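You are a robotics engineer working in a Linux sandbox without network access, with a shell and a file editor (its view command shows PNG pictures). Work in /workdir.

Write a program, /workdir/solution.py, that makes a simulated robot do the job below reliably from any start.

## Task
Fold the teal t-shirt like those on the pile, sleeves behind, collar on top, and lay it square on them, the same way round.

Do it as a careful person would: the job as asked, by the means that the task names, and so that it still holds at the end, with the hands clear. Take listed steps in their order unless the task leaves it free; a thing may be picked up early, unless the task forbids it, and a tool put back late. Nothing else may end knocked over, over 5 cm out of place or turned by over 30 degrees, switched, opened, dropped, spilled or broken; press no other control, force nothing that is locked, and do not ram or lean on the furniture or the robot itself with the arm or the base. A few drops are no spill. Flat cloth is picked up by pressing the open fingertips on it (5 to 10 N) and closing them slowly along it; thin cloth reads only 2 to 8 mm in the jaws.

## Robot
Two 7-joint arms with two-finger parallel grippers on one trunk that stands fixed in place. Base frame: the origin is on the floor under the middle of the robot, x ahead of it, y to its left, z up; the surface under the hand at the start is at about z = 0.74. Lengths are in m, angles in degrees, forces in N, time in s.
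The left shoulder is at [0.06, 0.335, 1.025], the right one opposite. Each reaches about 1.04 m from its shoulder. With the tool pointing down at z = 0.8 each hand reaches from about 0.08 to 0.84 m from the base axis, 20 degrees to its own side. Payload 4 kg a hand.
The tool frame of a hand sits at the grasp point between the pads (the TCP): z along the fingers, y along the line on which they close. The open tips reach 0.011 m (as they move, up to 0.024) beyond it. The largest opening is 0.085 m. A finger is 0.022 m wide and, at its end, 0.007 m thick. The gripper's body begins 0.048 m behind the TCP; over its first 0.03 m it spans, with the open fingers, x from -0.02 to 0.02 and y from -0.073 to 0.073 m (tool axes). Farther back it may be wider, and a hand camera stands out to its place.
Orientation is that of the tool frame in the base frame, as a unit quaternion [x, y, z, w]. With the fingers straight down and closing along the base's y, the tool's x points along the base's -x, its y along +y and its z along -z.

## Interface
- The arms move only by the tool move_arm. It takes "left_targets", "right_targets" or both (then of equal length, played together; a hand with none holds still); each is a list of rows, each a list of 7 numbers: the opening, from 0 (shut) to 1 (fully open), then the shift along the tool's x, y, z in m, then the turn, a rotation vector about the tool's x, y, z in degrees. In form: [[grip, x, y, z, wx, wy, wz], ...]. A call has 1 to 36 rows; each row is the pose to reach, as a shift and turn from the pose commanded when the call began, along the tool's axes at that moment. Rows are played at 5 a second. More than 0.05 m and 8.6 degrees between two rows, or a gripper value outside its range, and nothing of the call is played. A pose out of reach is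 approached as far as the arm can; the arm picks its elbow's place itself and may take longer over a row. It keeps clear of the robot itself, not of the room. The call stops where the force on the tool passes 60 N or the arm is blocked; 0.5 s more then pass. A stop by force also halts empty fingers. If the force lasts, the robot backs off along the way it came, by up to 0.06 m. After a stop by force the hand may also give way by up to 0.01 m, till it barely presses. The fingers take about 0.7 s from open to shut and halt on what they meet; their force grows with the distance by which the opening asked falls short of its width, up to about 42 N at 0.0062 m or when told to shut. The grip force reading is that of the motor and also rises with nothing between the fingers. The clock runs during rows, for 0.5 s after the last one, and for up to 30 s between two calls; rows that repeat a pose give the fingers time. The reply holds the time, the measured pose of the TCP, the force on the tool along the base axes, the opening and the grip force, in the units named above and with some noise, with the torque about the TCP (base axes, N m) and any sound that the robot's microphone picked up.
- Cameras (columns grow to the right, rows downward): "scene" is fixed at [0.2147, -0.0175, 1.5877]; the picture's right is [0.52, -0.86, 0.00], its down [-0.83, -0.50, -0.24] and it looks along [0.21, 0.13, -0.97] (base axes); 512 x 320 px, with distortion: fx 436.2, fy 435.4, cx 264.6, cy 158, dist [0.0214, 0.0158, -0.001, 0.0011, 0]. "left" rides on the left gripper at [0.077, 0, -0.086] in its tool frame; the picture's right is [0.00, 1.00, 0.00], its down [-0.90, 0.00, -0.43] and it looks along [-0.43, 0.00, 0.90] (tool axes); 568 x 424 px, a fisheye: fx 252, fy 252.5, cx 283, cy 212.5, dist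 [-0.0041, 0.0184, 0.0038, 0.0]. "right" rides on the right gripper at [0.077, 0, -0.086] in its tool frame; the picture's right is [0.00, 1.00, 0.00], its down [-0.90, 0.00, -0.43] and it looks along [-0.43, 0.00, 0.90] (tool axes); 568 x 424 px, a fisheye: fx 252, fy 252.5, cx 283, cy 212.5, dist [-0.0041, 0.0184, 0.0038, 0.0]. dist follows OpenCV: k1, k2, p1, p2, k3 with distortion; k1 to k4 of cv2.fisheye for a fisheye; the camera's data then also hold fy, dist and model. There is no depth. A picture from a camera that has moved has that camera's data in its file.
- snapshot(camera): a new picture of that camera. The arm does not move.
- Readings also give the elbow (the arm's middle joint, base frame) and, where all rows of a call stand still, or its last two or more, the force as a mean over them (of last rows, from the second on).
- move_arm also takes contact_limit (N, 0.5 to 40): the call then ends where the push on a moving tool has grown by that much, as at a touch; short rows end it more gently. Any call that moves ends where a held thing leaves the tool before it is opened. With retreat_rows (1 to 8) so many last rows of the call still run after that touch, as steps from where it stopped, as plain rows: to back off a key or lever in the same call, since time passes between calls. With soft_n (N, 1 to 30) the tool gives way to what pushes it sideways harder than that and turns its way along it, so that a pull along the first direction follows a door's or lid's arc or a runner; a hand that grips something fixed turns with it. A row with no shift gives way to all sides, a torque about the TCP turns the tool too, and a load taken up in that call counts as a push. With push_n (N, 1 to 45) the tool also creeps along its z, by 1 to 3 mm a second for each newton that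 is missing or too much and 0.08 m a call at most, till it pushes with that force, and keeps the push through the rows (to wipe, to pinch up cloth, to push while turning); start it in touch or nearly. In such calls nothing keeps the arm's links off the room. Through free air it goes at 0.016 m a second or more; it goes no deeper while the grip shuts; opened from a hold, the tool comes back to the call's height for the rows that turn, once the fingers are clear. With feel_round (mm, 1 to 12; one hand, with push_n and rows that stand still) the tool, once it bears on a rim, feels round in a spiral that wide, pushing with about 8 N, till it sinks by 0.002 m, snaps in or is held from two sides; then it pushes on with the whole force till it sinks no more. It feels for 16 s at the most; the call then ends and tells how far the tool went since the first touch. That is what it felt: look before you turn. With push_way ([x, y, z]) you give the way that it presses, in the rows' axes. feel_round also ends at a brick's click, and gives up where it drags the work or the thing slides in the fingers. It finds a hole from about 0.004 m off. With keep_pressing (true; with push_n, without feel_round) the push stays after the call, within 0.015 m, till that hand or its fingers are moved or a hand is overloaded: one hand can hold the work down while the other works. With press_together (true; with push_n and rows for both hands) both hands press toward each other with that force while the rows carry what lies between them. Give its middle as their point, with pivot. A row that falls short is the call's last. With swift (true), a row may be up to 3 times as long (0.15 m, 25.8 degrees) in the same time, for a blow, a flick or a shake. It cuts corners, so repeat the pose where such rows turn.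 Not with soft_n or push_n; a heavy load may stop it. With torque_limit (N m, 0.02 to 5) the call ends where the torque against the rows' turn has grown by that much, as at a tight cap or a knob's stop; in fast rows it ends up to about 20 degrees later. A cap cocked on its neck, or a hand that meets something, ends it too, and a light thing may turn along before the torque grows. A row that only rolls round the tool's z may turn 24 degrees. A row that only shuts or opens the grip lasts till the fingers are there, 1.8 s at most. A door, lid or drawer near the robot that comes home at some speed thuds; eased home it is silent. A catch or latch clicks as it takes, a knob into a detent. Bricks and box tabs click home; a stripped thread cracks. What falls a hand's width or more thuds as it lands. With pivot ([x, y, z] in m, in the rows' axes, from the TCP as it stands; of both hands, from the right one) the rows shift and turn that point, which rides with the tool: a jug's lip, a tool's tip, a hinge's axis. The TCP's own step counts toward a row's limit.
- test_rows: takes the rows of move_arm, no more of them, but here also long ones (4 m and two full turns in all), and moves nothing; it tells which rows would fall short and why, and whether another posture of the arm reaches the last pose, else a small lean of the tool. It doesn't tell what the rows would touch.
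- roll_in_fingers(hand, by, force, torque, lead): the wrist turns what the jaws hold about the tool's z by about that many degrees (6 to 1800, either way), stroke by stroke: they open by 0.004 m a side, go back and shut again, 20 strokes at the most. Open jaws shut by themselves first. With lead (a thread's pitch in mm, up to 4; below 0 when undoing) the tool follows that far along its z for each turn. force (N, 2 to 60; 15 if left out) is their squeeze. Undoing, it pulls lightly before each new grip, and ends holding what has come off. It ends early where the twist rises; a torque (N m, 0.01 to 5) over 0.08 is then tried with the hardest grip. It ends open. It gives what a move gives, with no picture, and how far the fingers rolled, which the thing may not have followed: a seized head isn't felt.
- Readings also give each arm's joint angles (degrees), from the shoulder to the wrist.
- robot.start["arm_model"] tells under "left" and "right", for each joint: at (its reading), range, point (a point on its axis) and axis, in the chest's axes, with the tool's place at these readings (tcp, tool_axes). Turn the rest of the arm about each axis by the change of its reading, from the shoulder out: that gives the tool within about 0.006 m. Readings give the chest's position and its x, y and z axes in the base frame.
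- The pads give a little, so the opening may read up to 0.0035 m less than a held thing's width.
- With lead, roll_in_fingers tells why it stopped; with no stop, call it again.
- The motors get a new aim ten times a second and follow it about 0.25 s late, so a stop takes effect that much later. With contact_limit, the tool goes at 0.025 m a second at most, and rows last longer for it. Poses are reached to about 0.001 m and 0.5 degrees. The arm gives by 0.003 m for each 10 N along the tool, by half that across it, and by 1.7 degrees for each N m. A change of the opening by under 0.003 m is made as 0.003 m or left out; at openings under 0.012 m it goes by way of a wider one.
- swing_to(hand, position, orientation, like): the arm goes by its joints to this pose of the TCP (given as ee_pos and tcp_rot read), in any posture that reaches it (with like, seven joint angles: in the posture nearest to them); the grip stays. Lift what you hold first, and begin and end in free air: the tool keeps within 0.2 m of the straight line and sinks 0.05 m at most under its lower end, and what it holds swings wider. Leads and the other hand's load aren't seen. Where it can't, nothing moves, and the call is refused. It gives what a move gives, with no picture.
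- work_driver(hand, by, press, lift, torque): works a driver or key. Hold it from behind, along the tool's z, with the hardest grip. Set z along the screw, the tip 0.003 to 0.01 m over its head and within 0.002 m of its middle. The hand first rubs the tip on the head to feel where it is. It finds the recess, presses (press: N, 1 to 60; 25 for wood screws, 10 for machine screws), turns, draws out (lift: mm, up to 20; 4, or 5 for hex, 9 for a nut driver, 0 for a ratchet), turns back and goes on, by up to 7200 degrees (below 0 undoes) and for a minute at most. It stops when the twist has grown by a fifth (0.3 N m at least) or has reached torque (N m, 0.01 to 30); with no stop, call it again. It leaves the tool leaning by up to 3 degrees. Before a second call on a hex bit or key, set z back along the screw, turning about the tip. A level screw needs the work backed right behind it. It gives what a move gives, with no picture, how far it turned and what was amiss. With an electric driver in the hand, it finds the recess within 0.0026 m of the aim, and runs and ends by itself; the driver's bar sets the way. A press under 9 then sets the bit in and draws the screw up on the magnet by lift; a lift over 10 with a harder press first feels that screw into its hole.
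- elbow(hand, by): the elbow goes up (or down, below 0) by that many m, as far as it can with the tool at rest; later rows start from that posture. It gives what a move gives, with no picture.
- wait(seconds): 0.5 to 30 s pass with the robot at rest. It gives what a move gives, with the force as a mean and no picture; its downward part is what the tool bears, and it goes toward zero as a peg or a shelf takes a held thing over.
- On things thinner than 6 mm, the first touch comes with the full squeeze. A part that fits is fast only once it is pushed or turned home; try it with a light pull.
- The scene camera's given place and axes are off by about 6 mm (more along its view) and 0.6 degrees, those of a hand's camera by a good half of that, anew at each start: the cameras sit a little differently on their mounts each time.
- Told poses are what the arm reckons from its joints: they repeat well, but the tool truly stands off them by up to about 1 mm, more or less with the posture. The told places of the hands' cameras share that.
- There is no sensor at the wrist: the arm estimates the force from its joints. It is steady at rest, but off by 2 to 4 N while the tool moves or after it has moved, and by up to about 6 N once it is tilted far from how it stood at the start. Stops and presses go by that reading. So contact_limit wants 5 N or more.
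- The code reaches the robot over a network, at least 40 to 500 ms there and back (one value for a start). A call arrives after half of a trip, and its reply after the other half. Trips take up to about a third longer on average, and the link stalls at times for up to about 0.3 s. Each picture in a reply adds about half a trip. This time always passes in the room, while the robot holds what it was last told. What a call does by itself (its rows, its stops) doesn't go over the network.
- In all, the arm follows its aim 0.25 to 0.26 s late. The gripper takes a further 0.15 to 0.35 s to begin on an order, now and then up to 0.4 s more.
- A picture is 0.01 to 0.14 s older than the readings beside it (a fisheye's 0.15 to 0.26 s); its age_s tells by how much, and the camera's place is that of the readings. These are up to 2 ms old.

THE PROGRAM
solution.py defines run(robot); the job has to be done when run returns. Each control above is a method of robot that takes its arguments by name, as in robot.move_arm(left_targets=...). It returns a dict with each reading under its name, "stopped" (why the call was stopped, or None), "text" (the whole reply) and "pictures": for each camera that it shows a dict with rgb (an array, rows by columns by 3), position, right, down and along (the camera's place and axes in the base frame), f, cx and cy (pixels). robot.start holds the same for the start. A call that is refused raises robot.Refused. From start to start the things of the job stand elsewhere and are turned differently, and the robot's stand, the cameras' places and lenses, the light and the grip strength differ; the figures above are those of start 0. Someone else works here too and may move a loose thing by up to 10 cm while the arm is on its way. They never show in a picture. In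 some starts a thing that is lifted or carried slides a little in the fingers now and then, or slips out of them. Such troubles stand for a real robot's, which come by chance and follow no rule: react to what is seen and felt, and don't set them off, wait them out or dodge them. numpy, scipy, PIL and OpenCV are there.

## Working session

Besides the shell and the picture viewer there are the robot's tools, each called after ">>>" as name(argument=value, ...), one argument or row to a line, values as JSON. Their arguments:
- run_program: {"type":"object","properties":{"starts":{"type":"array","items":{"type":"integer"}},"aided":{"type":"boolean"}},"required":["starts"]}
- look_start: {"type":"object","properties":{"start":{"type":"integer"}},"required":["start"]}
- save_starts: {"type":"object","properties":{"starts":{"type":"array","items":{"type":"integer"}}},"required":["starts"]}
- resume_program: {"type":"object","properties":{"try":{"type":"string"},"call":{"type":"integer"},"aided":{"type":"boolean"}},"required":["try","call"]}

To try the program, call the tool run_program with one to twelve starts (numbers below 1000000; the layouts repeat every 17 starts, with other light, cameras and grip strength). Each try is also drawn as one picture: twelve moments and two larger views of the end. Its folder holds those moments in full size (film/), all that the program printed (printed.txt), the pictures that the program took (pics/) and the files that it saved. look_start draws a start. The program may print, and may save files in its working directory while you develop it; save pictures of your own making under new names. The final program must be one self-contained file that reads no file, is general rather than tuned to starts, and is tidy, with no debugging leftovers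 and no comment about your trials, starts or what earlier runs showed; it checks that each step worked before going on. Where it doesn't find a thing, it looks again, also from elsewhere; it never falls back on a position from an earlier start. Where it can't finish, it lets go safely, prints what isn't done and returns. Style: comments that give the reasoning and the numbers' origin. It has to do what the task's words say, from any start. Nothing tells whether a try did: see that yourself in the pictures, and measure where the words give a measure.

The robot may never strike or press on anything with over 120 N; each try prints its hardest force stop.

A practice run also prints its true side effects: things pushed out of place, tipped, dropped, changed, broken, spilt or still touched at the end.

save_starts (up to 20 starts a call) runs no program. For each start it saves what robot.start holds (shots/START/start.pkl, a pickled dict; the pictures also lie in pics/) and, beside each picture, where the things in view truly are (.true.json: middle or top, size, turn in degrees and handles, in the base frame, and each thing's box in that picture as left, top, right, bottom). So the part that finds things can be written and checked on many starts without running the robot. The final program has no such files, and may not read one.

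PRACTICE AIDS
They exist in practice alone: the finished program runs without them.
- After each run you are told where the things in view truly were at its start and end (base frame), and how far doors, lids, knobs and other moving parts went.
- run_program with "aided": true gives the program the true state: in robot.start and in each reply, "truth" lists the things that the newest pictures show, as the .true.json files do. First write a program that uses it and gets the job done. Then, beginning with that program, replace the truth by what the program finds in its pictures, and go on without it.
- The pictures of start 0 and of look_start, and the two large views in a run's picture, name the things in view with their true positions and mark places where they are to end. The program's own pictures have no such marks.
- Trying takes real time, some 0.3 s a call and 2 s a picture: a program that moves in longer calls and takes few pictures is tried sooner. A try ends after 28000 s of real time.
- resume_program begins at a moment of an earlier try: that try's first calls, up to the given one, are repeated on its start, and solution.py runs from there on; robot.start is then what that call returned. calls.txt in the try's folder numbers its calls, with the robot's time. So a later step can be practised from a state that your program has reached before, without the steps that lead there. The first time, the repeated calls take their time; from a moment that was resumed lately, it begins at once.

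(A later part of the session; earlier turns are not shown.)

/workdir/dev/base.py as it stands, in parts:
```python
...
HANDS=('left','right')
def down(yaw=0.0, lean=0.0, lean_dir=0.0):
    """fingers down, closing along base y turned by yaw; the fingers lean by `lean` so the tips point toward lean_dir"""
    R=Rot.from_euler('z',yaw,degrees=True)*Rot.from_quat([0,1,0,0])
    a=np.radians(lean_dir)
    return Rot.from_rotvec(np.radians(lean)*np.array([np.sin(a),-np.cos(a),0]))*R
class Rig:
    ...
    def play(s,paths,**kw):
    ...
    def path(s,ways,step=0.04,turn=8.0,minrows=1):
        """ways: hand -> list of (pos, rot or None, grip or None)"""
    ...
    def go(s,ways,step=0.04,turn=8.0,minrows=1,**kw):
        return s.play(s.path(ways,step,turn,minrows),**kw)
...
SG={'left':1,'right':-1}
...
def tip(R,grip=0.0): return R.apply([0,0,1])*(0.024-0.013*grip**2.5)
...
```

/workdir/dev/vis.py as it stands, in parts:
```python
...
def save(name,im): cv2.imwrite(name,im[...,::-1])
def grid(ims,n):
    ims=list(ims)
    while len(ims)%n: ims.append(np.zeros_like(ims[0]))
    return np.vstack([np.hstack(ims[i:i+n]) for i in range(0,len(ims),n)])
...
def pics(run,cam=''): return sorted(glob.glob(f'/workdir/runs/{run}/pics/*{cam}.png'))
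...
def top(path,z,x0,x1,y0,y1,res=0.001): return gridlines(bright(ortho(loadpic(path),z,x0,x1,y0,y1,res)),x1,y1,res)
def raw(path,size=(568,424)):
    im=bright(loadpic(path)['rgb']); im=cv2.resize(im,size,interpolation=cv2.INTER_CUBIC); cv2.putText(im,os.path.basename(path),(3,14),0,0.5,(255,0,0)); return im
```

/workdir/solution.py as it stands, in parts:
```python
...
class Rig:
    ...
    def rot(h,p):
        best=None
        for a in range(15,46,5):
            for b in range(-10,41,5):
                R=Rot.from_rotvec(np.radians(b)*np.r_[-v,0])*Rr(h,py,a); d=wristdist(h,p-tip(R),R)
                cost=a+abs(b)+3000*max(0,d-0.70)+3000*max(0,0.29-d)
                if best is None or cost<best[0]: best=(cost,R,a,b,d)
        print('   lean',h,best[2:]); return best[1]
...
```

>>> run_program(
  starts=[14,6,16,0,7,3],
  aided=true,
)

```text
start 14: the program ran to its end; ended at 88 s after 34 calls; force stops 0; side effects: none; picture: runs/004_start14/film.png
truly, at the start (base frame, m): teal t-shirt middle [0.5, 0.013, 0.742], its own corners (two of the hem, then the upper outer ends) [[0.277, 0.191, 0.742], [0.26, -0.142, 0.742], [0.602, -0.245, 0.743], [0.627, 0.259, 0.743]], the middle of its top edge [0.703, 0.002, 0.742], 100% lying open; folded teal t-shirt middle [0.449, -0.392, 0.771], turned -59.0 degrees; folded teal t-shirt middle [0.454, -0.387, 0.75], turned -62.0 degrees
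truly, at the end (base frame, m): teal t-shirt middle [0.54, -0.358, 0.802], its own corners (two of the hem, then the upper outer ends) [[0.509, -0.255, 0.75], [0.575, -0.421, 0.765], [0.549, -0.356, 0.785], [0.518, -0.35, 0.787]], the middle of its top edge [0.574, -0.354, 0.742], 19% lying open; folded teal t-shirt middle [0.449, -0.392, 0.771], turned -59.0 degrees; folded teal t-shirt middle [0.454, -0.387, 0.75], turned -62.0 degrees; duster middle [0.36, -0.709, 0.761], its own corners [[0.443, -0.645, 0.746], [0.435, -0.734, 0.741], [0.361, -0.795, 0.741], [0.356, -0.646, 0.768]], 24% lying open
 [0.497, 0.012, 0.747], 'top_z': 0.767, 'own_corners': [[0.27, 0.057, 0.742], [0.271, -0.007, 0.741], [0.621, 0.043, 0.745], [0.604, -0.002, 0.741]], 'lies_open': 0.54, 'neck': [0.695, 0.005, 0.742]}
rolled t=53.3 | l [0.4199, 0.2991, 1.0808] F[-2.2, 0.5, -0.4] w0.0851 g0.1 | r [0.4198, -0.3012, 1.0778] F[1.2, 0.2, 2.1] w0.0847 g0.0
pinch t=65.3 | l [0.4861, 0.0953, 0.7687] F[0.1, 0.3, 6.7] w0.008 g13.2 | r [0.478, -0.0592, 0.7693] F[1.1, 0.9, 8.4] w0.008 g7.1
   truth {'centre': [0.494, 0.011, 0.747], 'top_z': 0.77, 'own_corners': [[0.291, 0.057, 0.742], [0.293, -0.009, 0.741], [0.601, 0.043, 0.745], [0.584, -0.002, 0.741]], 'lies_open': 0.49, 'neck': [0.674, 0.006, 0.742]}
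up t=68.6 | l [0.4846, 0.1043, 1.0374] F[-1.0, -1.3, 0.1] w0.0076 g10.6 | r [0.4758, -0.0682, 1.0391] F[1.6, 2.8, 0.5] w0.0076 g5.6
   truth {'centre': [0.483, 0.014, 0.928], 'top_z': 1.038, 'own_corners': [[0.477, 0.064, 0.816], [0.463, -0.059, 0.815], [0.5, 0.025, 0.877], [0.474, 0.009, 0.878]], 'lies_open': 0.11, 'neck': [0.506, 0.014, 0.823]}
   lean left (25, 0, np.float64(0.6802297081312979))
   lean right (15, 0, np.float64(0.6817503750397267))
over t=73.2 | l [0.5171, -0.2464, 1.0422] F[1.8, -1.4, 1.0] w0.0072 g9.8 | r [0.6093, -0.393, 1.0417] F[0.4, 2.0, 1.5] w0.0072 g5.0
   truth {'centre': [0.568, -0.323, 0.931], 'top_z': 1.044, 'own_corners': [[0.533, -0.276, 0.821], [0.6, -0.403, 0.815], [0.578, -0.311, 0.873], [0.562, -0.329, 0.881]], 'lies_open': 0.1, 'neck': [0.579, -0.309, 0.826]}
   lean left (20, 0, np.float64(0.6952174794755793))
   lean right (15, 0, np.float64(0.6617739811400188))
   lean left (15, 0, np.float64(0.6910811365072498))
   lean right (15, 0, np.float64(0.5708111361154449))
   lean left (15, 0, np.float64(0.6788616126773054))
   lean right (15, 0, np.float64(0.49696248672302457))
   lean left (15, 0, np.float64(0.6799719263970504))
   lean right (15, 0, np.float64(0.472170368592922))
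laid t=76.4 | l [0.4831, -0.2723, 0.9837] F[-0.8, -1.6, -0.8] w0.0072 g10.6 | r [0.5637, -0.4219, 0.9794] F[2.3, 1.6, 1.1] w0.0072 g5.5
   truth {'centre': [0.529, -0.348, 0.87], 'top_z': 0.981, 'own_corners': [[0.523, -0.275, 0.771], [0.579, -0.417, 0.772], [0.539, -0.339, 0.809], [0.516, -0.349, 0.814]], 'lies_open': 0.11, 'neck': [0.549, -0.33, 0.764]}
   truth {'centre': [0.54, -0.358, 0.802], 'top_z': 0.859, 'own_corners': [[0.509, -0.255, 0.75], [0.575, -0.421, 0.765], [0.549, -0.356, 0.785], [0.518, -0.35, 0.787]], 'lies_open': 0.19, 'neck': [0.574, -0.354, 0.742]}

start 6: the program ran to its end; ended at 88 s after 34 calls; force stops 0; side effects: none; picture: runs/004_start6/film.png
truly, at the start (base frame, m): teal t-shirt middle [0.504, -0.009, 0.742], its own corners (two of the hem, then the upper outer ends) [[0.278, 0.165, 0.742], [0.267, -0.167, 0.742], [0.61, -0.265, 0.743], [0.627, 0.239, 0.743]], the middle of its top edge [0.707, -0.016, 0.742], 100% lying open; folded teal t-shirt middle [0.475, -0.461, 0.771], turned -71.0 degrees; folded teal t-shirt middle [0.483, -0.451, 0.75], turned -73.0 degrees
truly, at the end (base frame, m): teal t-shirt middle [0.465, -0.467, 0.794], its own corners (two of the hem, then the upper outer ends) [[0.536, -0.372, 0.787], [0.556, -0.489, 0.788], [0.512, -0.426, 0.801], [0.506, -0.46, 0.791]], the middle of its top edge [0.57, -0.429, 0.783], 31% lying open; folded teal t-shirt middle [0.475, -0.461, 0.771], turned -71.0 degrees; folded teal t-shirt middle [0.483, -0.451, 0.75], turned -73.0 degrees; duster middle [0.36, -0.709, 0.761], its own corners [[0.444, -0.645, 0.746], [0.436, -0.734, 0.741], [0.361, -0.795, 0.741], [0.356, -0.646, 0.768]], 24% lying open
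{'centre': [0.505, 0.008, 0.747], 'top_z': 0.763, 'own_corners': [[0.279, 0.062, 0.742], [0.277, -0.018, 0.741], [0.622, 0.049, 0.745], [0.6, -0.012, 0.741]], 'lies_open': 0.55, 'neck': [0.703, 0.001, 0.742]}
rolled t=53.8 | l [0.4216, 0.3003, 1.0794] F[0.2, 0.0, 0.8] w0.0847 g0.1 | r [0.42, -0.3018, 1.0785] F[0.5, 1.0, 0.0] w0.0851 g0.0
pinch t=66.8 | l [0.4899, 0.0906, 0.7685] F[-0.6, -1.2, 8.4] w0.0076 g9.8 | r [0.4836, -0.0661, 0.7699] F[-0.9, 0.2, 8.3] w0.008 g10.5
   truth {'centre': [0.503, 0.008, 0.747], 'top_z': 0.766, 'own_corners': [[0.297, 0.064, 0.742], [0.295, -0.023, 0.741], [0.606, 0.049, 0.745], [0.584, -0.012, 0.741]], 'lies_open': 0.51, 'neck': [0.686, 0.001, 0.742]}
up t=70.9 | l [0.6375, 0.0939, 1.0377] F[1.0, -2.9, 0.5] w0.0072 g8.4 | r [0.6319, -0.079, 1.0386] F[0.6, 1.6, -0.2] w0.0076 g7.7
   truth {'centre': [0.64, 0.005, 0.928], 'top_z': 1.035, 'own_corners': [[0.637, 0.06, 0.818], [0.627, -0.029, 0.826], [0.653, 0.035, 0.881], [0.636, -0.008, 0.887]], 'lies_open': 0.1, 'neck': [0.669, 0.007, 0.818]}
   lean left (40, 0, np.float64(0.6992633622081252))
   lean right (15, 5, np.float64(0.696706446125878))
over t=75.4 | l [0.5708, -0.3305, 1.0401] F[-0.5, -2.4, -0.3] w0.0068 g7.9 | r [0.6268, -0.4983, 1.0414] F[0.7, 1.0, -0.2] w0.0072 g8.4
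   truth {'centre': [0.606, -0.416, 0.933], 'top_z': 1.04, 'own_corners': [[0.583, -0.365, 0.826], [0.613, -0.458, 0.826], [0.605, -0.389, 0.88], [0.6, -0.425, 0.891]], 'lies_open': 0.11, 'neck': [0.62, -0.402, 0.823]}
   lean left (40, 0, np.float64(0.685239344994135))
   lean right (15, 0, np.float64(0.6963868251806775))
   lean left (30, 0, np.float64(0.685660161101116))
   lean right (15, 0, np.float64(0.603200212251317))
   lean left (25, 0, np.float64(0.6811577637391427))
   lean right (15, 0, np.float64(0.5258184744272166))
   lean left (25, 0, np.float64(0.6737251972118627))
   lean right (15, 0, np.float64(0.498957835041953))
laid t=80.6 | l [0.3553, -0.4086, 0.82] F[0.9, -2.1, 1.5] w0.0072 g8.0 | r [0.4106, -0.5716, 0.8208] F[0.4, 0.6, 1.0] w0.0072 g8.5
   truth {'centre': [0.464, -0.467, 0.795], 'top_z': 0.816, 'own_corners': [[0.536, -0.372, 0.787], [0.556, -0.489, 0.79], [0.511, -0.426, 0.801], [0.505, -0.46, 0.791]], 'lies_open': 0.3, 'neck': [0.57, -0.428, 0.783]}
   truth {'centre': [0.465, -0.467, 0.794], 'top_z': 0.817, 'own_corners': [[0.536, -0.372, 0.787], [0.556, -0.489, 0.788], [0.512, -0.426, 0.801], [0.506, -0.46, 0.791]], 'lies_open': 0.31, 'neck': [0.57, -0.429, 0.783]}

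start 16: the program ran to its end; ended at 84 s after 34 calls; force stops 0; side effects: none; picture: runs/004_start16/film.png
truly, at the start (base frame, m): teal t-shirt middle [0.504, 0.066, 0.742], its own corners (two of the hem, then the upper outer ends) [[0.269, 0.228, 0.742], [0.276, -0.105, 0.742], [0.624, -0.183, 0.743], [0.613, 0.321, 0.743]], the middle of its top edge [0.707, 0.071, 0.742], 100% lying open; folded teal t-shirt middle [0.389, -0.361, 0.771], turned -92.0 degrees; folded teal t-shirt middle [0.399, -0.361, 0.75], turned -95.0 degrees
truly, at the end (base frame, m): teal t-shirt middle [0.378, -0.364, 0.79], its own corners (two of the hem, then the upper outer ends) [[0.468, -0.295, 0.791], [0.442, -0.479, 0.75], [0.455, -0.383, 0.789], [0.446, -0.35, 0.79]], the middle of its top edge [0.494, -0.359, 0.783], 34% lying open; folded teal t-shirt middle [0.389, -0.361, 0.771], turned -92.0 degrees; folded teal t-shirt middle [0.399, -0.361, 0.75], turned -95.0 degrees; duster middle [0.36, -0.709, 0.761], its own corners [[0.444, -0.645, 0.746], [0.436, -0.734, 0.741], [0.361, -0.795, 0.741], [0.356, -0.646, 0.768]], 24% lying open
centre': [0.512, 0.06, 0.747], 'top_z': 0.761, 'own_corners': [[0.283, 0.091, 0.742], [0.288, 0.021, 0.741], [0.631, 0.104, 0.746], [0.612, 0.026, 0.741]], 'lies_open': 0.54, 'neck': [0.709, 0.068, 0.742]}
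rolled t=49.6 | l [0.4205, 0.3004, 1.079] F[-0.6, -0.4, 0.9] w0.0853 g0.1 | r [0.4192, -0.3017, 1.08] F[1.7, -2.9, 0.6] w0.0848 g0.1
pinch t=62.9 | l [0.4843, 0.1417, 0.7688] F[-0.1, -0.5, 8.8] w0.0073 g8.6 | r [0.488, -0.0205, 0.7701] F[-0.3, 1.1, 7.4] w0.0065 g6.0
   truth {'centre': [0.508, 0.059, 0.747], 'top_z': 0.771, 'own_corners': [[0.303, 0.097, 0.742], [0.308, 0.017, 0.741], [0.612, 0.103, 0.746], [0.594, 0.024, 0.741]], 'lies_open': 0.51, 'neck': [0.689, 0.066, 0.742]}
up t=66.6 | l [0.4818, 0.147, 1.0393] F[0.6, -0.7, 0.5] w0.0067 g7.2 | r [0.4864, -0.0255, 1.039] F[0.2, -0.8, 1.5] w0.0041 g37.5
   truth {'centre': [0.485, 0.056, 0.924], 'top_z': 1.035, 'own_corners': [[0.473, 0.13, 0.824], [0.458, -0.05, 0.827], [0.48, 0.048, 0.845], [0.478, 0.058, 0.87]], 'lies_open': 0.13, 'neck': [0.51, 0.066, 0.81]}
   lean left (30, 5, np.float64(0.6980229859030951))
   lean right (15, 0, np.float64(0.5906410505859736))
over t=71.3 | l [0.5247, -0.2763, 1.0415] F[1.3, -1.1, 0.2] w0.0067 g6.7 | r [0.5214, -0.4505, 1.0407] F[0.8, -1.4, 3.2] w0.0041 g37.7
   truth {'centre': [0.525, -0.371, 0.926], 'top_z': 1.039, 'own_corners': [[0.516, -0.308, 0.829], [0.496, -0.487, 0.83], [0.517, -0.388, 0.843], [0.516, -0.367, 0.87]], 'lies_open': 0.12, 'neck': [0.542, -0.359, 0.814]}
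   lean left (30, 0, np.float64(0.6971496498061902))
   lean right (15, 0, np.float64(0.567014600956976))
   lean left (15, 0, np.float64(0.6781577939197193))
   lean right (15, 0, np.float64(0.4522357321473358))
   lean left (15, 0, np.float64(0.6101006339729639))
   lean right (15, 0, np.float64(0.3479235934128504))
   lean left (15, 0, np.float64(0.5870002401249286))
   lean right (15, 0, np.float64(0.3084276936857838))
laid t=76.6 | l [0.2936, -0.2742, 0.822] F[1.9, -1.2, 1.0] w0.0067 g7.1 | r [0.2892, -0.4411, 0.8218] F[1.5, -2.7, 3.0] w0.0041 g37.9
   truth {'centre': [0.377, -0.364, 0.79], 'top_z': 0.814, 'own_corners': [[0.468, -0.295, 0.792], [0.442, -0.479, 0.751], [0.454, -0.383, 0.79], [0.445, -0.35, 0.791]], 'lies_open': 0.33, 'neck': [0.494, -0.359, 0.783]}
   truth {'centre': [0.378, -0.364, 0.79], 'top_z': 0.816, 'own_corners': [[0.468, -0.295, 0.791], [0.442, -0.479, 0.75], [0.455, -0.383, 0.789], [0.446, -0.35, 0.79]], 'lies_open': 0.34, 'neck': [0.494, -0.359, 0.783]}

start 0: the program ran to its end; ended at 75 s after 34 calls; force stops 0; side effects: none; picture: runs/004_start0/film.png
truly, at the start (base frame, m): teal t-shirt middle [0.493, -0.006, 0.742], its own corners (two of the hem, then the upper outer ends) [[0.247, 0.138, 0.742], [0.278, -0.193, 0.742], [0.63, -0.247, 0.743], [0.584, 0.255, 0.743]], the middle of its top edge [0.695, 0.012, 0.742], 100% lying open; folded teal t-shirt middle [0.411, -0.357, 0.771], turned -62.0 degrees; folded teal t-shirt middle [0.418, -0.352, 0.75], turned -65.0 degrees
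truly, at the end (base frame, m): teal t-shirt middle [0.533, -0.286, 0.778], its own corners (two of the hem, then the upper outer ends) [[0.463, -0.232, 0.754], [0.519, -0.433, 0.746], [0.516, -0.307, 0.773], [0.513, -0.289, 0.787]], the middle of its top edge [0.54, -0.293, 0.741], 22% lying open; folded teal t-shirt middle [0.411, -0.357, 0.771], turned -62.0 degrees; folded teal t-shirt middle [0.418, -0.352, 0.75], turned -65.0 degrees; duster middle [0.36, -0.709, 0.761], its own corners [[0.444, -0.645, 0.746], [0.436, -0.734, 0.741], [0.361, -0.795, 0.741], [0.356, -0.646, 0.768]], 24% lying open
 [0.49, -0.007, 0.747], 'top_z': 0.766, 'own_corners': [[0.254, 0.015, 0.742], [0.271, -0.059, 0.742], [0.611, 0.046, 0.746], [0.598, 0.009, 0.741]], 'lies_open': 0.54, 'neck': [0.686, 0.023, 0.742]}
rolled t=46.0 | l [0.4201, 0.3006, 1.0797] F[1.0, -1.8, -1.9] w0.0851 g0.0 | r [0.4215, -0.301, 1.08] F[0.7, 0.9, 1.2] w0.0851 g0.2
pinch t=56.9 | l [0.4684, 0.0753, 0.7682] F[2.0, -2.2, 9.6] w0.0071 g6.1 | r [0.4837, -0.083, 0.7701] F[2.5, 0.3, 8.6] w0.0039 g41.3
   truth {'centre': [0.489, -0.008, 0.747], 'top_z': 0.773, 'own_corners': [[0.271, 0.028, 0.742], [0.294, -0.063, 0.741], [0.596, 0.041, 0.745], [0.582, 0.004, 0.741]], 'lies_open': 0.5, 'neck': [0.668, 0.016, 0.742]}
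up t=60.9 | l [0.6151, 0.0972, 1.038] F[0.5, -2.6, 0.1] w0.0069 g5.1 | r [0.6298, -0.0762, 1.036] F[0.6, 1.3, -1.1] w0.0037 g41.6
   truth {'centre': [0.627, 0.007, 0.924], 'top_z': 1.037, 'own_corners': [[0.616, 0.077, 0.81], [0.618, -0.079, 0.812], [0.644, 0.016, 0.866], [0.619, 0.014, 0.864]], 'lies_open': 0.11, 'neck': [0.653, 0.018, 0.82]}
   lean left (15, 0, np.float64(0.699304396110008))
   lean right (15, 0, np.float64(0.64133253660713))
over t=65.4 | l [0.4904, -0.2181, 1.0432] F[0.7, -2.1, -1.1] w0.0069 g5.3 | r [0.5705, -0.3676, 1.042] F[-0.6, 1.1, 0.2] w0.0037 g41.9
   truth {'centre': [0.534, -0.295, 0.927], 'top_z': 1.039, 'own_corners': [[0.489, -0.228, 0.814], [0.565, -0.383, 0.818], [0.542, -0.288, 0.867], [0.524, -0.286, 0.865]], 'lies_open': 0.12, 'neck': [0.557, -0.275, 0.824]}
   lean left (15, 0, np.float64(0.6845207660743662))
   lean right (15, 0, np.float64(0.6201278451560283))
   lean left (15, 0, np.float64(0.6458072074059537))
   lean right (15, 0, np.float64(0.5227744105688937))
   lean left (15, 0, np.float64(0.6289996994628632))
   lean right (15, 0, np.float64(0.441869309480271))
   lean left (15, 0, np.float64(0.628667457420756))
   lean right (15, 0, np.float64(0.41419106300492886))
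laid t=68.4 | l [0.461, -0.2337, 0.9938] F[0.9, -1.9, -0.8] w0.0069 g5.3 | r [0.5372, -0.3852, 0.989] F[0.4, 0.6, 0.2] w0.0037 g41.8
   truth {'centre': [0.502, -0.311, 0.877], 'top_z': 0.989, 'own_corners': [[0.468, -0.233, 0.767], [0.544, -0.402, 0.767], [0.507, -0.308, 0.814], [0.491, -0.301, 0.814]], 'lies_open': 0.12, 'neck': [0.524, -0.29, 0.773]}
   truth {'centre': [0.533, -0.286, 0.778], 'top_z': 0.829, 'own_corners': [[0.463, -0.232, 0.754], [0.519, -0.433, 0.746], [0.516, -0.307, 0.773], [0.513, -0.289, 0.787]], 'lies_open': 0.22, 'neck': [0.54, -0.293, 0.741]}

start 7: the program ran to its end; ended at 76 s after 34 calls; force stops 0; side effects: none; picture: runs/004_start7/film.png
truly, at the start (base frame, m): teal t-shirt middle [0.483, 0.043, 0.742], its own corners (two of the hem, then the upper outer ends) [[0.248, 0.204, 0.742], [0.255, -0.129, 0.742], [0.604, -0.206, 0.743], [0.592, 0.298, 0.743]], the middle of its top edge [0.686, 0.048, 0.742], 100% lying open; folded teal t-shirt middle [0.413, -0.462, 0.771], turned -102.0 degrees; folded teal t-shirt middle [0.423, -0.464, 0.75], turned -104.0 degrees
truly, at the end (base frame, m): teal t-shirt middle [0.399, -0.456, 0.793], its own corners (two of the hem, then the upper outer ends) [[0.51, -0.385, 0.785], [0.43, -0.574, 0.789], [0.461, -0.46, 0.793], [0.453, -0.456, 0.786]], the middle of its top edge [0.512, -0.486, 0.783], 33% lying open; folded teal t-shirt middle [0.423, -0.464, 0.75], turned -104.0 degrees; duster middle [0.36, -0.709, 0.761], its own corners [[0.443, -0.645, 0.746], [0.435, -0.734, 0.741], [0.361, -0.795, 0.741], [0.356, -0.646, 0.768]], 24% lying open
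4, 0.061, 0.747], 'top_z': 0.765, 'own_corners': [[0.256, 0.095, 0.742], [0.258, 0.008, 0.743], [0.591, 0.109, 0.745], [0.598, 0.019, 0.741]], 'lies_open': 0.55, 'neck': [0.683, 0.064, 0.742]}
rolled t=45.2 | l [0.4203, 0.2986, 1.0824] F[-0.6, -0.6, -0.3] w0.0853 g0.0 | r [0.4201, -0.299, 1.0805] F[-0.7, 1.8, -0.7] w0.0853 g0.0
pinch t=56.4 | l [0.462, 0.1402, 0.7692] F[-1.5, 1.3, 7.3] w0.0068 g12.6 | r [0.466, -0.0144, 0.7693] F[-2.7, 0.3, 8.4] w0.006 g32.9
   truth {'centre': [0.483, 0.061, 0.747], 'top_z': 0.771, 'own_corners': [[0.28, 0.098, 0.742], [0.283, 0.0, 0.742], [0.575, 0.107, 0.745], [0.581, 0.017, 0.741]], 'lies_open': 0.5, 'neck': [0.665, 0.059, 0.742]}
up t=59.9 | l [0.5617, 0.1518, 1.0378] F[-1.0, 0.8, -1.6] w0.0064 g10.4 | r [0.5645, -0.0206, 1.0379] F[-1.3, 1.5, -1.5] w0.006 g32.0
   truth {'centre': [0.566, 0.066, 0.929], 'top_z': 1.039, 'own_corners': [[0.562, 0.141, 0.822], [0.552, 0.003, 0.828], [0.569, 0.083, 0.878], [0.55, 0.077, 0.865]], 'lies_open': 0.12, 'neck': [0.592, 0.064, 0.814]}
   lean left (30, 40, np.float64(0.6864857458992789))
   lean right (15, 0, np.float64(0.6355800670758724))
over t=64.9 | l [0.5478, -0.3993, 1.036] F[-2.8, -0.1, -1.0] w0.0044 g43.8 | r [0.5298, -0.5727, 1.04] F[-2.0, 2.0, -1.0] w0.006 g32.2
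   truth {'centre': [0.549, -0.49, 0.932], 'top_z': 1.039, 'own_corners': [[0.56, -0.433, 0.826], [0.513, -0.555, 0.828], [0.557, -0.477, 0.877], [0.535, -0.471, 0.869]], 'lies_open': 0.12, 'neck': [0.578, -0.488, 0.82]}
   lean left (25, 40, np.float64(0.6861606838734646))
   lean right (15, 0, np.float64(0.6130016723871802))
   lean left (15, 25, np.float64(0.6990673066332395))
   lean right (15, 0, np.float64(0.5008050573945346))
   lean left (15, 5, np.float64(0.6987738020177111))
   lean right (15, 0, np.float64(0.3997277442864522))
   lean left (15, 0, np.float64(0.6883530042298395))
   lean right (15, 0, np.float64(0.3615968403359539))
laid t=69.9 | l [0.3363, -0.3584, 0.8226] F[0.6, -0.3, 0.9] w0.0044 g43.4 | r [0.3018, -0.5234, 0.8196] F[-0.7, 0.4, 1.1] w0.006 g32.6
   truth {'centre': [0.398, -0.456, 0.794], 'top_z': 0.818, 'own_corners': [[0.509, -0.384, 0.785], [0.428, -0.573, 0.79], [0.46, -0.459, 0.794], [0.452, -0.456, 0.787]], 'lies_open': 0.31, 'neck': [0.511, -0.486, 0.783]}
   truth {'centre': [0.399, -0.456, 0.793], 'top_z': 0.817, 'own_corners': [[0.51, -0.385, 0.785], [0.43, -0.574, 0.789], [0.461, -0.46, 0.793], [0.453, -0.456, 0.786]], 'lies_open': 0.33, 'neck': [0.512, -0.486, 0.783]}

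start 3: the program ran to its end; ended at 77 s after 34 calls; force stops 0; side effects: none; picture: runs/004_start3/film.png
truly, at the start (base frame, m): teal t-shirt middle [0.499, 0.023, 0.742], its own corners (two of the hem, then the upper outer ends) [[0.282, 0.208, 0.742], [0.255, -0.124, 0.742], [0.593, -0.238, 0.743], [0.632, 0.264, 0.742]], the middle of its top edge [0.701, 0.006, 0.742], 100% lying open; folded teal t-shirt middle [0.429, -0.441, 0.771], turned -93.0 degrees; folded teal t-shirt middle [0.439, -0.441, 0.75], turned -95.0 degrees
truly, at the end (base frame, m): teal t-shirt middle [0.417, -0.446, 0.793], its own corners (two of the hem, then the upper outer ends) [[0.516, -0.4, 0.789], [0.503, -0.509, 0.792], [0.488, -0.469, 0.787], [0.465, -0.448, 0.793]], the middle of its top edge [0.526, -0.439, 0.784], 31% lying open; folded teal t-shirt middle [0.429, -0.441, 0.771], turned -93.0 degrees; folded teal t-shirt middle [0.439, -0.441, 0.75], turned -95.0 degrees; duster middle [0.36, -0.709, 0.761], its own corners [[0.444, -0.645, 0.746], [0.436, -0.734, 0.741], [0.361, -0.795, 0.741], [0.356, -0.646, 0.768]], 24% lying open
 0.747], 'top_z': 0.762, 'own_corners': [[0.269, 0.073, 0.742], [0.273, -0.004, 0.741], [0.626, 0.042, 0.745], [0.592, -0.037, 0.741]], 'lies_open': 0.54, 'neck': [0.695, 0.006, 0.742]}
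rolled t=48.4 | l [0.419, 0.2998, 1.0783] F[-0.9, 0.5, 0.9] w0.0853 g0.1 | r [0.4189, -0.3017, 1.0793] F[-1.0, -1.0, -4.0] w0.0853 g0.1
pinch t=56.0 | l [0.4877, 0.0947, 0.7683] F[0.9, -0.1, 8.2] w0.0059 g28.6 | r [0.4725, -0.0552, 0.7681] F[0.9, -0.1, 8.7] w0.0059 g28.1
   truth {'centre': [0.494, 0.012, 0.747], 'top_z': 0.767, 'own_corners': [[0.291, 0.077, 0.742], [0.292, -0.006, 0.741], [0.608, 0.042, 0.745], [0.574, -0.038, 0.741]], 'lies_open': 0.5, 'neck': [0.676, 0.006, 0.742]}
up t=59.3 | l [0.4852, 0.1051, 1.0371] F[0.1, -2.2, -1.3] w0.0059 g28.6 | r [0.4718, -0.0666, 1.037] F[0.3, 3.2, -2.4] w0.0059 g26.4
   truth {'centre': [0.481, 0.013, 0.928], 'top_z': 1.038, 'own_corners': [[0.478, 0.069, 0.818], [0.469, -0.032, 0.825], [0.484, 0.006, 0.855], [0.476, 0.006, 0.874]], 'lies_open': 0.1, 'neck': [0.5, 0.021, 0.823]}
   lean left (25, 35, np.float64(0.6957640659902037))
   lean right (15, 0, np.float64(0.6503850991995872))
over t=64.3 | l [0.5556, -0.3592, 1.038] F[2.2, -2.1, -1.3] w0.0056 g27.3 | r [0.5595, -0.5319, 1.0412] F[1.1, -0.1, -1.7] w0.0056 g25.1
   truth {'centre': [0.567, -0.454, 0.932], 'top_z': 1.04, 'own_corners': [[0.562, -0.4, 0.821], [0.556, -0.508, 0.826], [0.566, -0.467, 0.854], [0.559, -0.452, 0.877]], 'lies_open': 0.11, 'neck': [0.582, -0.438, 0.83]}
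   lean left (25, 30, np.float64(0.6970641043229887))
   lean right (15, 0, np.float64(0.6283015084402552))
   lean left (30, 0, np.float64(0.6956409407565262))
   lean right (15, 0, np.float64(0.5189901217856042))
   lean left (15, 0, np.float64(0.6983229645550768))
   lean right (15, 0, np.float64(0.42178682602783396))
   lean left (15, 0, np.float64(0.6751712196791059))
   lean right (15, 0, np.float64(0.3856165924582861))
laid t=70.0 | l [0.3358, -0.3518, 0.8206] F[-0.9, -0.3, -0.2] w0.0056 g26.7 | r [0.3275, -0.5205, 0.8206] F[3.4, 0.0, 0.4] w0.0056 g25.6
   truth {'centre': [0.416, -0.446, 0.793], 'top_z': 0.817, 'own_corners': [[0.515, -0.4, 0.79], [0.501, -0.508, 0.795], [0.487, -0.469, 0.788], [0.462, -0.448, 0.794]], 'lies_open': 0.3, 'neck': [0.525, -0.439, 0.785]}
   truth {'centre': [0.417, -0.446, 0.793], 'top_z': 0.816, 'own_corners': [[0.516, -0.4, 0.789], [0.503, -0.509, 0.792], [0.488, -0.469, 0.787], [0.465, -0.448, 0.793]], 'lies_open': 0.31, 'neck': [0.526, -0.439, 0.784]}
```

```bash
ls -la --time-style=full-iso /workdir/runs | grep 004
```

```text
drwxr-xr-x  4 agent agent 4096 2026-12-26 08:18:05.294030815 +0000 004_start0
drwxr-xr-x  4 agent agent 4096 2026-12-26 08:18:56.502032975 +0000 004_start14
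drwxr-xr-x  4 agent agent 4096 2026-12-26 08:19:10.386033560 +0000 004_start16
drwxr-xr-x  4 agent agent 4096 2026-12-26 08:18:54.526032891 +0000 004_start3
drwxr-xr-x  4 agent agent 4096 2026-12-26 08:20:15.802036319 +0000 004_start6
drwxr-xr-x  4 agent agent 4096 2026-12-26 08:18:17.514031330 +0000 004_start7
```

```bash
cd /workdir; python3 - <<'E'
import sys; sys.path.insert(0,'/workdir/dev')
from vis import *
out=[]
for k in (6,16,7,3):
    r=f'004_start{k}'; t=[t for t in json.load(open(f'/workdir/shots/{k}/pics/000_right.true.json'))['things'] if t['name'].startswith('folded')][0]
    x,y,_=t['centre']
    out.append(top(pics(r,'right')[-1],0.80,x-0.18,x+0.18,y-0.18,y+0.18,0.0009)[:400,:400])
for k in (6,16,7,3):
    r=f'004_start{k}'
    out.append(top(pics(r,'scene')[2],0.748,0.22,0.74,-0.22,0.30,0.0013)[:400,:400])
save('/workdir/dev/a.png',grid(out,4))
out=[]
for k in (6,3):
    r=f'004_start{k}'
    out+= [raw(p,(426,318)) for p in pics(r,'left')[1:]]
save('/workdir/dev/b.png',grid(out,5))
E
grep -c stopped runs/004*/printed.txt; tail -n 8 runs/004_start14/calls.txt | tr '\n' ';'
```

```text
runs/004_start0/printed.txt:0
runs/004_start14/printed.txt:0
runs/004_start16/printed.txt:0
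runs/004_start3/printed.txt:0
runs/004_start6/printed.txt:0
runs/004_start7/printed.txt:0
27 76.4 s move_arm;28 76.6 s snapshot;29 76.9 s snapshot;30 79.5 s move_arm;31 86.6 s move_arm;32 86.8 s snapshot;33 87.2 s snapshot;34 87.5 s snapshot;
```

View /workdir/dev/a.png

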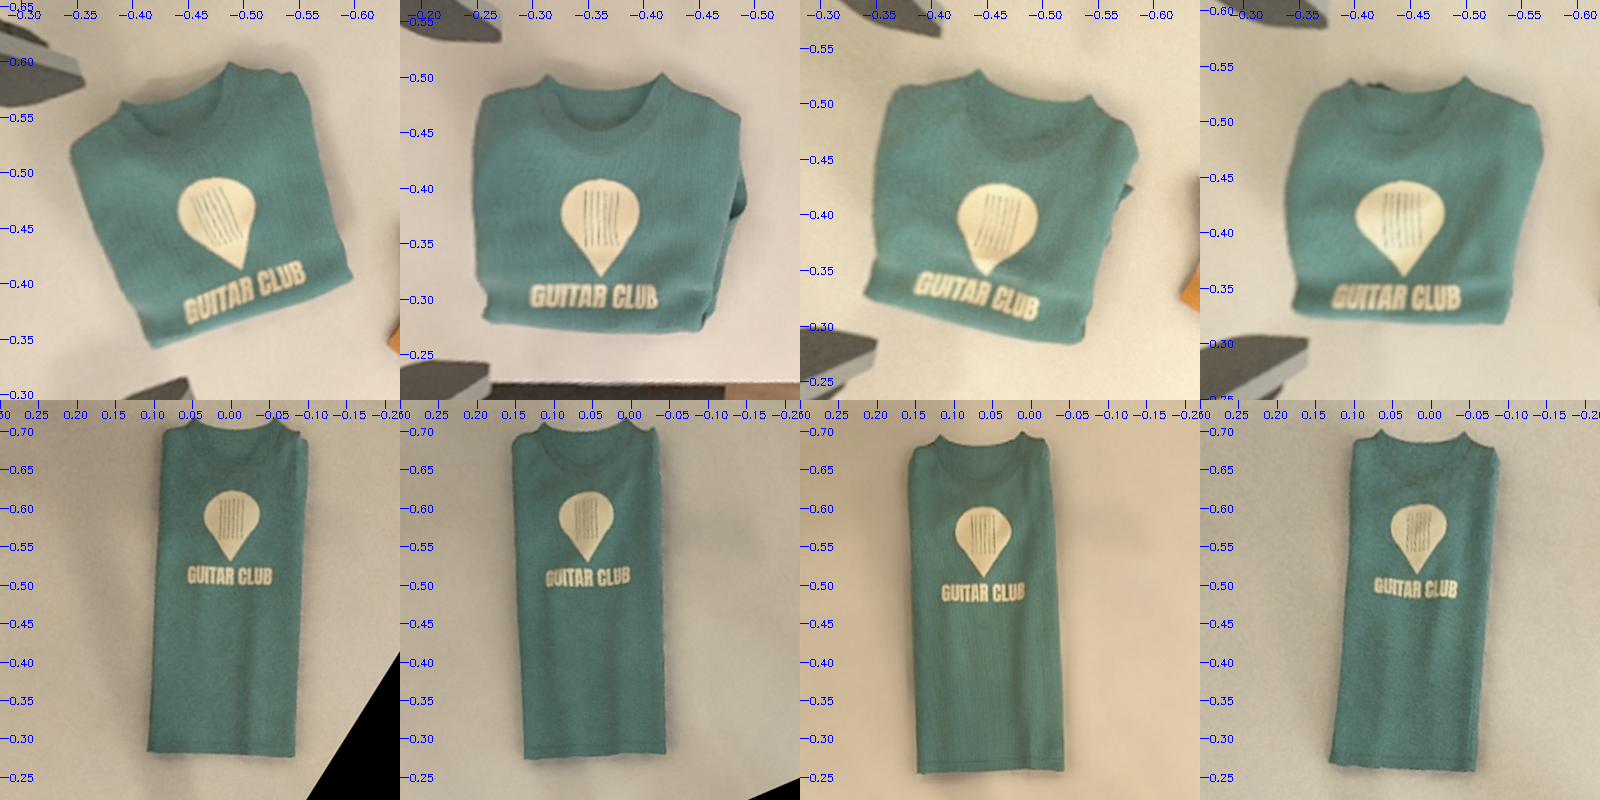

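View /workdir/dev/b.png

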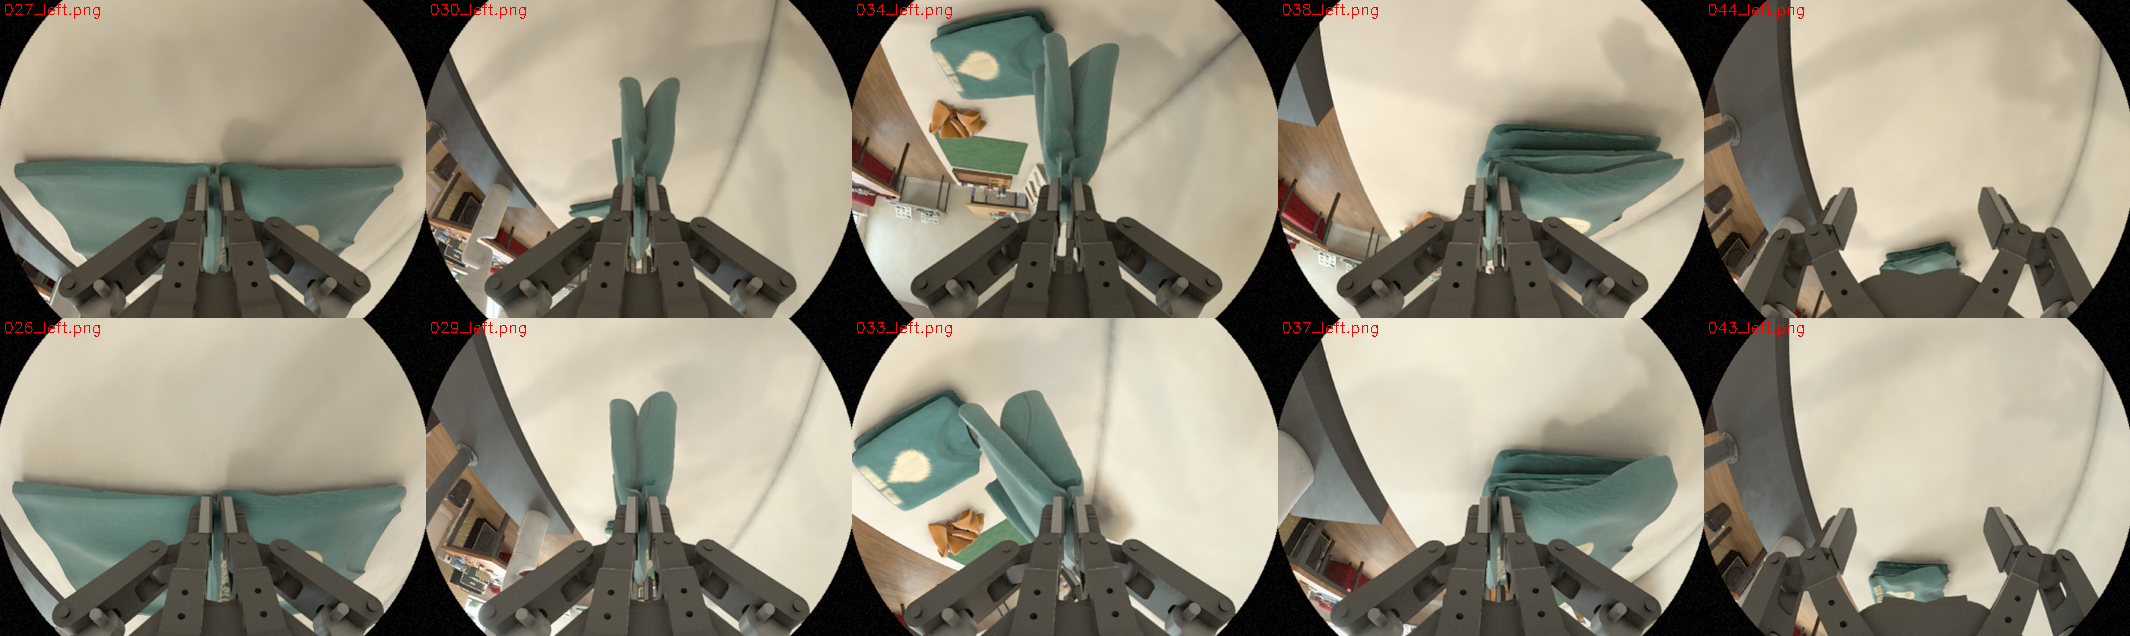

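```bash
cd /workdir; cat > dev/e4.py <<'E'
def run(robot):
    g=Rig(robot); f=open('log.txt','w')
    def test(tag,ways):
        a={}
        for h,p in ways.items():
            inv=g.rot[h].inv()
            a[h+'_targets']=[[0.,*map(float,inv.apply(q-tip(R)-g.pos[h])),*map(float,(inv*R).as_rotvec(degrees=True))] for q,R in p]
        try:
            r=robot.test_rows(**a); print(tag,{k:v for k,v in r.items() if k!='text'},'\n   ',r['text'],file=f)
        except robot.Refused as e: print(tag,'refused',e,file=f)
    g.go({h:[([0.45,0.2*SG[h],0.95],down(0),0)] for h in HANDS},step=0.048); print(g.last['text'],file=f)
    for V in (0.076,0.05,0.04):
      for ll,lr in ((10,10),(15,15),(20,20),(25,25),(30,30)):
        W={h:[(np.array([0.48,0.2*SG[h],0.9]),down(90*SG[h],l,-90*SG[h])),(np.array([0.48,V*SG[h],0.9]),down(90*SG[h],l,-90*SG[h])),(np.array([0.48,V*SG[h],0.75]),down(90*SG[h],l,-90*SG[h]))] for h,l in zip(HANDS,(ll,lr))}
        test(f'in/in V{V} {ll} {lr}',W)
    n=12
    for part in (0,1):
        g.play({h:[(g.pos[h],g.rot[h]*Rot.from_rotvec([0,0,np.radians(-SG[h]*135*(i+1)/6)]),0) for i in range(6)] for h in HANDS})
    print(g.last['text'],file=f)
    for V in (0.05,0.04):
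      for ll,lr in ((0,0),(5,5),(10,10),(15,15)):
        W={h:[(np.array([0.48,0.2*SG[h],0.9]),down(-90*SG[h],l,-90*SG[h])),(np.array([0.48,V*SG[h],0.9]),down(-90*SG[h],l,-90*SG[h])),(np.array([0.48,V*SG[h],0.75]),down(-90*SG[h],l,-90*SG[h]))] for h,l in zip(HANDS,(ll,lr))}
        test(f'out/out V{V} {ll} {lr}',W)
    py=31; a=np.radians(py); u=np.array([np.cos(a),np.sin(a)]); v=np.array([-u[1],u[0]])
    Q=lambda a,b,z: np.r_[np.array([0.449,-0.392])+a*u+b*v,z]
    W={h:[(np.array([0.48,0.076*SG[h],1.02]),down(-90*SG[h],15,-90*SG[h]))]+[(Q(a,0.078*SG[h],z),down(py-90*SG[h],20,py-90*SG[h])) for a,z in ((0.135,1.02),(0.03,0.91),(-0.097,0.8))] for h in HANDS}
    test('lay14',W)
    f.close()
E
cat dev/base.py dev/e4.py > solution.py
```

```text
(no output)
```

>>> run_program(
  starts=[14],
)

```text
start 14: the program ran to its end; ended at 13 s after 27 calls; force stops 0; side effects: none; picture: runs/005_start14/film.png
truly, at the start (base frame, m): teal t-shirt middle [0.5, 0.013, 0.742], its own corners (two of the hem, then the upper outer ends) [[0.277, 0.191, 0.742], [0.26, -0.142, 0.742], [0.602, -0.245, 0.743], [0.627, 0.259, 0.743]], the middle of its top edge [0.703, 0.002, 0.742], 100% lying open; folded teal t-shirt middle [0.449, -0.392, 0.771], turned -59.0 degrees; folded teal t-shirt middle [0.454, -0.387, 0.75], turned -62.0 degrees
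truly, at the end (base frame, m): teal t-shirt middle [0.5, 0.013, 0.742], its own corners (two of the hem, then the upper outer ends) [[0.277, 0.191, 0.742], [0.26, -0.142, 0.742], [0.602, -0.245, 0.743], [0.627, 0.259, 0.743]], the middle of its top edge [0.703, 0.002, 0.742], 100% lying open; folded teal t-shirt middle [0.449, -0.392, 0.771], turned -59.0 degrees; folded teal t-shirt middle [0.454, -0.387, 0.75], turned -62.0 degrees
```

```bash
cd /workdir; cut -c1-420 runs/005_start14/log.txt | grep -v -e chest -e torque -e ft_force
```

```text
time_s: 1.4
left_ee_pos: [0.4491, 0.1998, 0.9495]
left_tcp_rot: [-0.002, 1.0, -0.002, -0.001]
left_grip_width: 0.0
left_gripper_force: 21.2
left_joint angles: [-2.7, 22.4, -28.6, 100.6, 12.0, 60.1, 149.8]
left_elbow: [0.217, 0.3439, 1.415]
right_ee_pos: [0.4498, -0.1998, 0.9496]
right_tcp_rot: [-0.002, 1.0, -0.001, 0.001]
right_grip_width: 0.0
right_gripper_force: 28.7
right_joint angles: [-1.1, 22.0, -26.7, 100.7, 11.4, 59.8, 150.5]
right_elbow: [0.2149, -0.3391, 1.416]
left joints allow a turn about the tool's z of: [80.0, -360.0]
right joints allow a turn about the tool's z of: [360.0, -80.0]
in/in V0.076 10 10 {'stopped': None, 'every row is in reach': '', 'pictures': {}} 
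    every row is in reach
in/in V0.076 15 15 {'stopped': None, 'every row is in reach': '', 'pictures': {}} 
    every row is in reach
in/in V0.076 20 20 {'stopped': None, 'every row is in reach': '', 'pictures': {}} 
    every row is in reach
in/in V0.076 25 25 {'stopped': None, 'every row is in reach': '', 'pictures': {}} 
    every row is in reach
in/in V0.076 30 30 {'stopped': None, 'every row is in reach': '', 'pictures': {}} 
    every row is in reach
in/in V0.05 10 10 {'stopped': None, 'every row is in reach': '', 'pictures': {}} 
    every row is in reach
in/in V0.05 15 15 {'stopped': None, 'every row is in reach': '', 'pictures': {}} 
    every row is in reach
in/in V0.05 20 20 {'stopped': None, 'every row is in reach': '', 'pictures': {}} 
    every row is in reach
in/in V0.05 25 25 {'stopped': None, 'every row is in reach': '', 'pictures': {}} 
    every row is in reach
in/in V0.05 30 30 {'stopped': None, 'every row is in reach': '', 'pictures': {}} 
    every row is in reach
in/in V0.04 10 10 {'stopped': None, 'every row is in reach': '', 'pictures': {}} 
    every row is in reach
in/in V0.04 15 15 {'stopped': None, 'every row is in reach': '', 'pictures': {}} 
    every row is in reach
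in/in V0.04 20 20 {'stopped': None, 'every row is in reach': '', 'pictures': {}} 
    every row is in reach
in/in V0.04 25 25 {'stopped': None, 'every row is in reach': '', 'pictures': {}} 
    every row is in reach
in/in V0.04 30 30 {'stopped': None, 'every row is in reach': '', 'pictures': {}} 
    every row is in reach
time_s: 10.7
left_ee_pos: [0.45, 0.2, 0.9502]
left_tcp_rot: [0.706, 0.708, 0.001, 0.001]
left_grip_width: 0.0
left_gripper_force: 21.3
left_joint angles: [68.0, 38.7, 80.9, 103.1, -39.9, 74.0, -67.0]
left_elbow: [0.1699, 0.086, 1.3491]
right_ee_pos: [0.4498, -0.2001, 0.9496]
right_tcp_rot: [-0.706, 0.708, -0.001, -0.002]
right_grip_width: 0.0
right_gripper_force: 28.7
right_joint angles: [67.2, 61.6, 106.9, 102.9, -58.1, 98.2, -47.7]
right_elbow: [0.2171, 0.0091, 1.2191]
left joints allow a turn about the tool's z of: [280.0, 0.0]
right joints allow a turn about the tool's z of: [130.0, -10.0]
out/out V0.05 0 0 {'stopped': None, 'left hand would fall short': 'row 2 (row 2: the arm would meet the other arm; short by 0.01 m and 0.0 degrees; another posture of the arm reaches the last pose)', 'pictures': {}} 
    left hand would fall short: row 2 (row 2: the arm would meet the other arm; short by 0.01 m and 0.0 degrees; another posture of the arm reaches the last pose)
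out/out V0.05 5 5 {'stopped': None, 'every row is in reach': '', 'pictures': {}} 
    every row is in reach
out/out V0.05 10 10 {'stopped': None, 'every row is in reach': '', 'pictures': {}} 
    every row is in reach
out/out V0.05 15 15 {'stopped': None, 'every row is in reach': '', 'pictures': {}} 
    every row is in reach
out/out V0.04 0 0 {'stopped': None, 'left hand would fall short': 'row 2, 3 (row 2: the arm would meet the other arm; short by 0.02 m and 0.0 degrees; another posture of the arm reaches the last pose)', 'right hand would fall short': 'row 2, 3 (row 2: the arm would meet the other arm; short by 0.01 m and 0.0 degrees; another posture of the arm reaches the last pose)', 'pictures': {}} 
    left hand would fall short: row 2, 3 (row 2: the arm would meet the other arm; short by 0.02 m and 0.0 degrees; another posture of the arm reaches the last pose)
right hand would fall short: row 2, 3 (row 2: the arm would meet the other arm; short by 0.01 m and 0.0 degrees; another posture of the arm reaches the last pose)
out/out V0.04 5 5 {'stopped': None, 'every row is in reach': '', 'pictures': {}} 
    every row is in reach
out/out V0.04 10 10 {'stopped': None, 'every row is in reach': '', 'pictures': {}} 
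    every row is in reach
out/out V0.04 15 15 {'stopped': None, 'every row is in reach': '', 'pictures': {}} 
    every row is in reach
lay14 {'stopped': None, 'every row is in reach': '', 'pictures': {}} 
    every row is in reach
```

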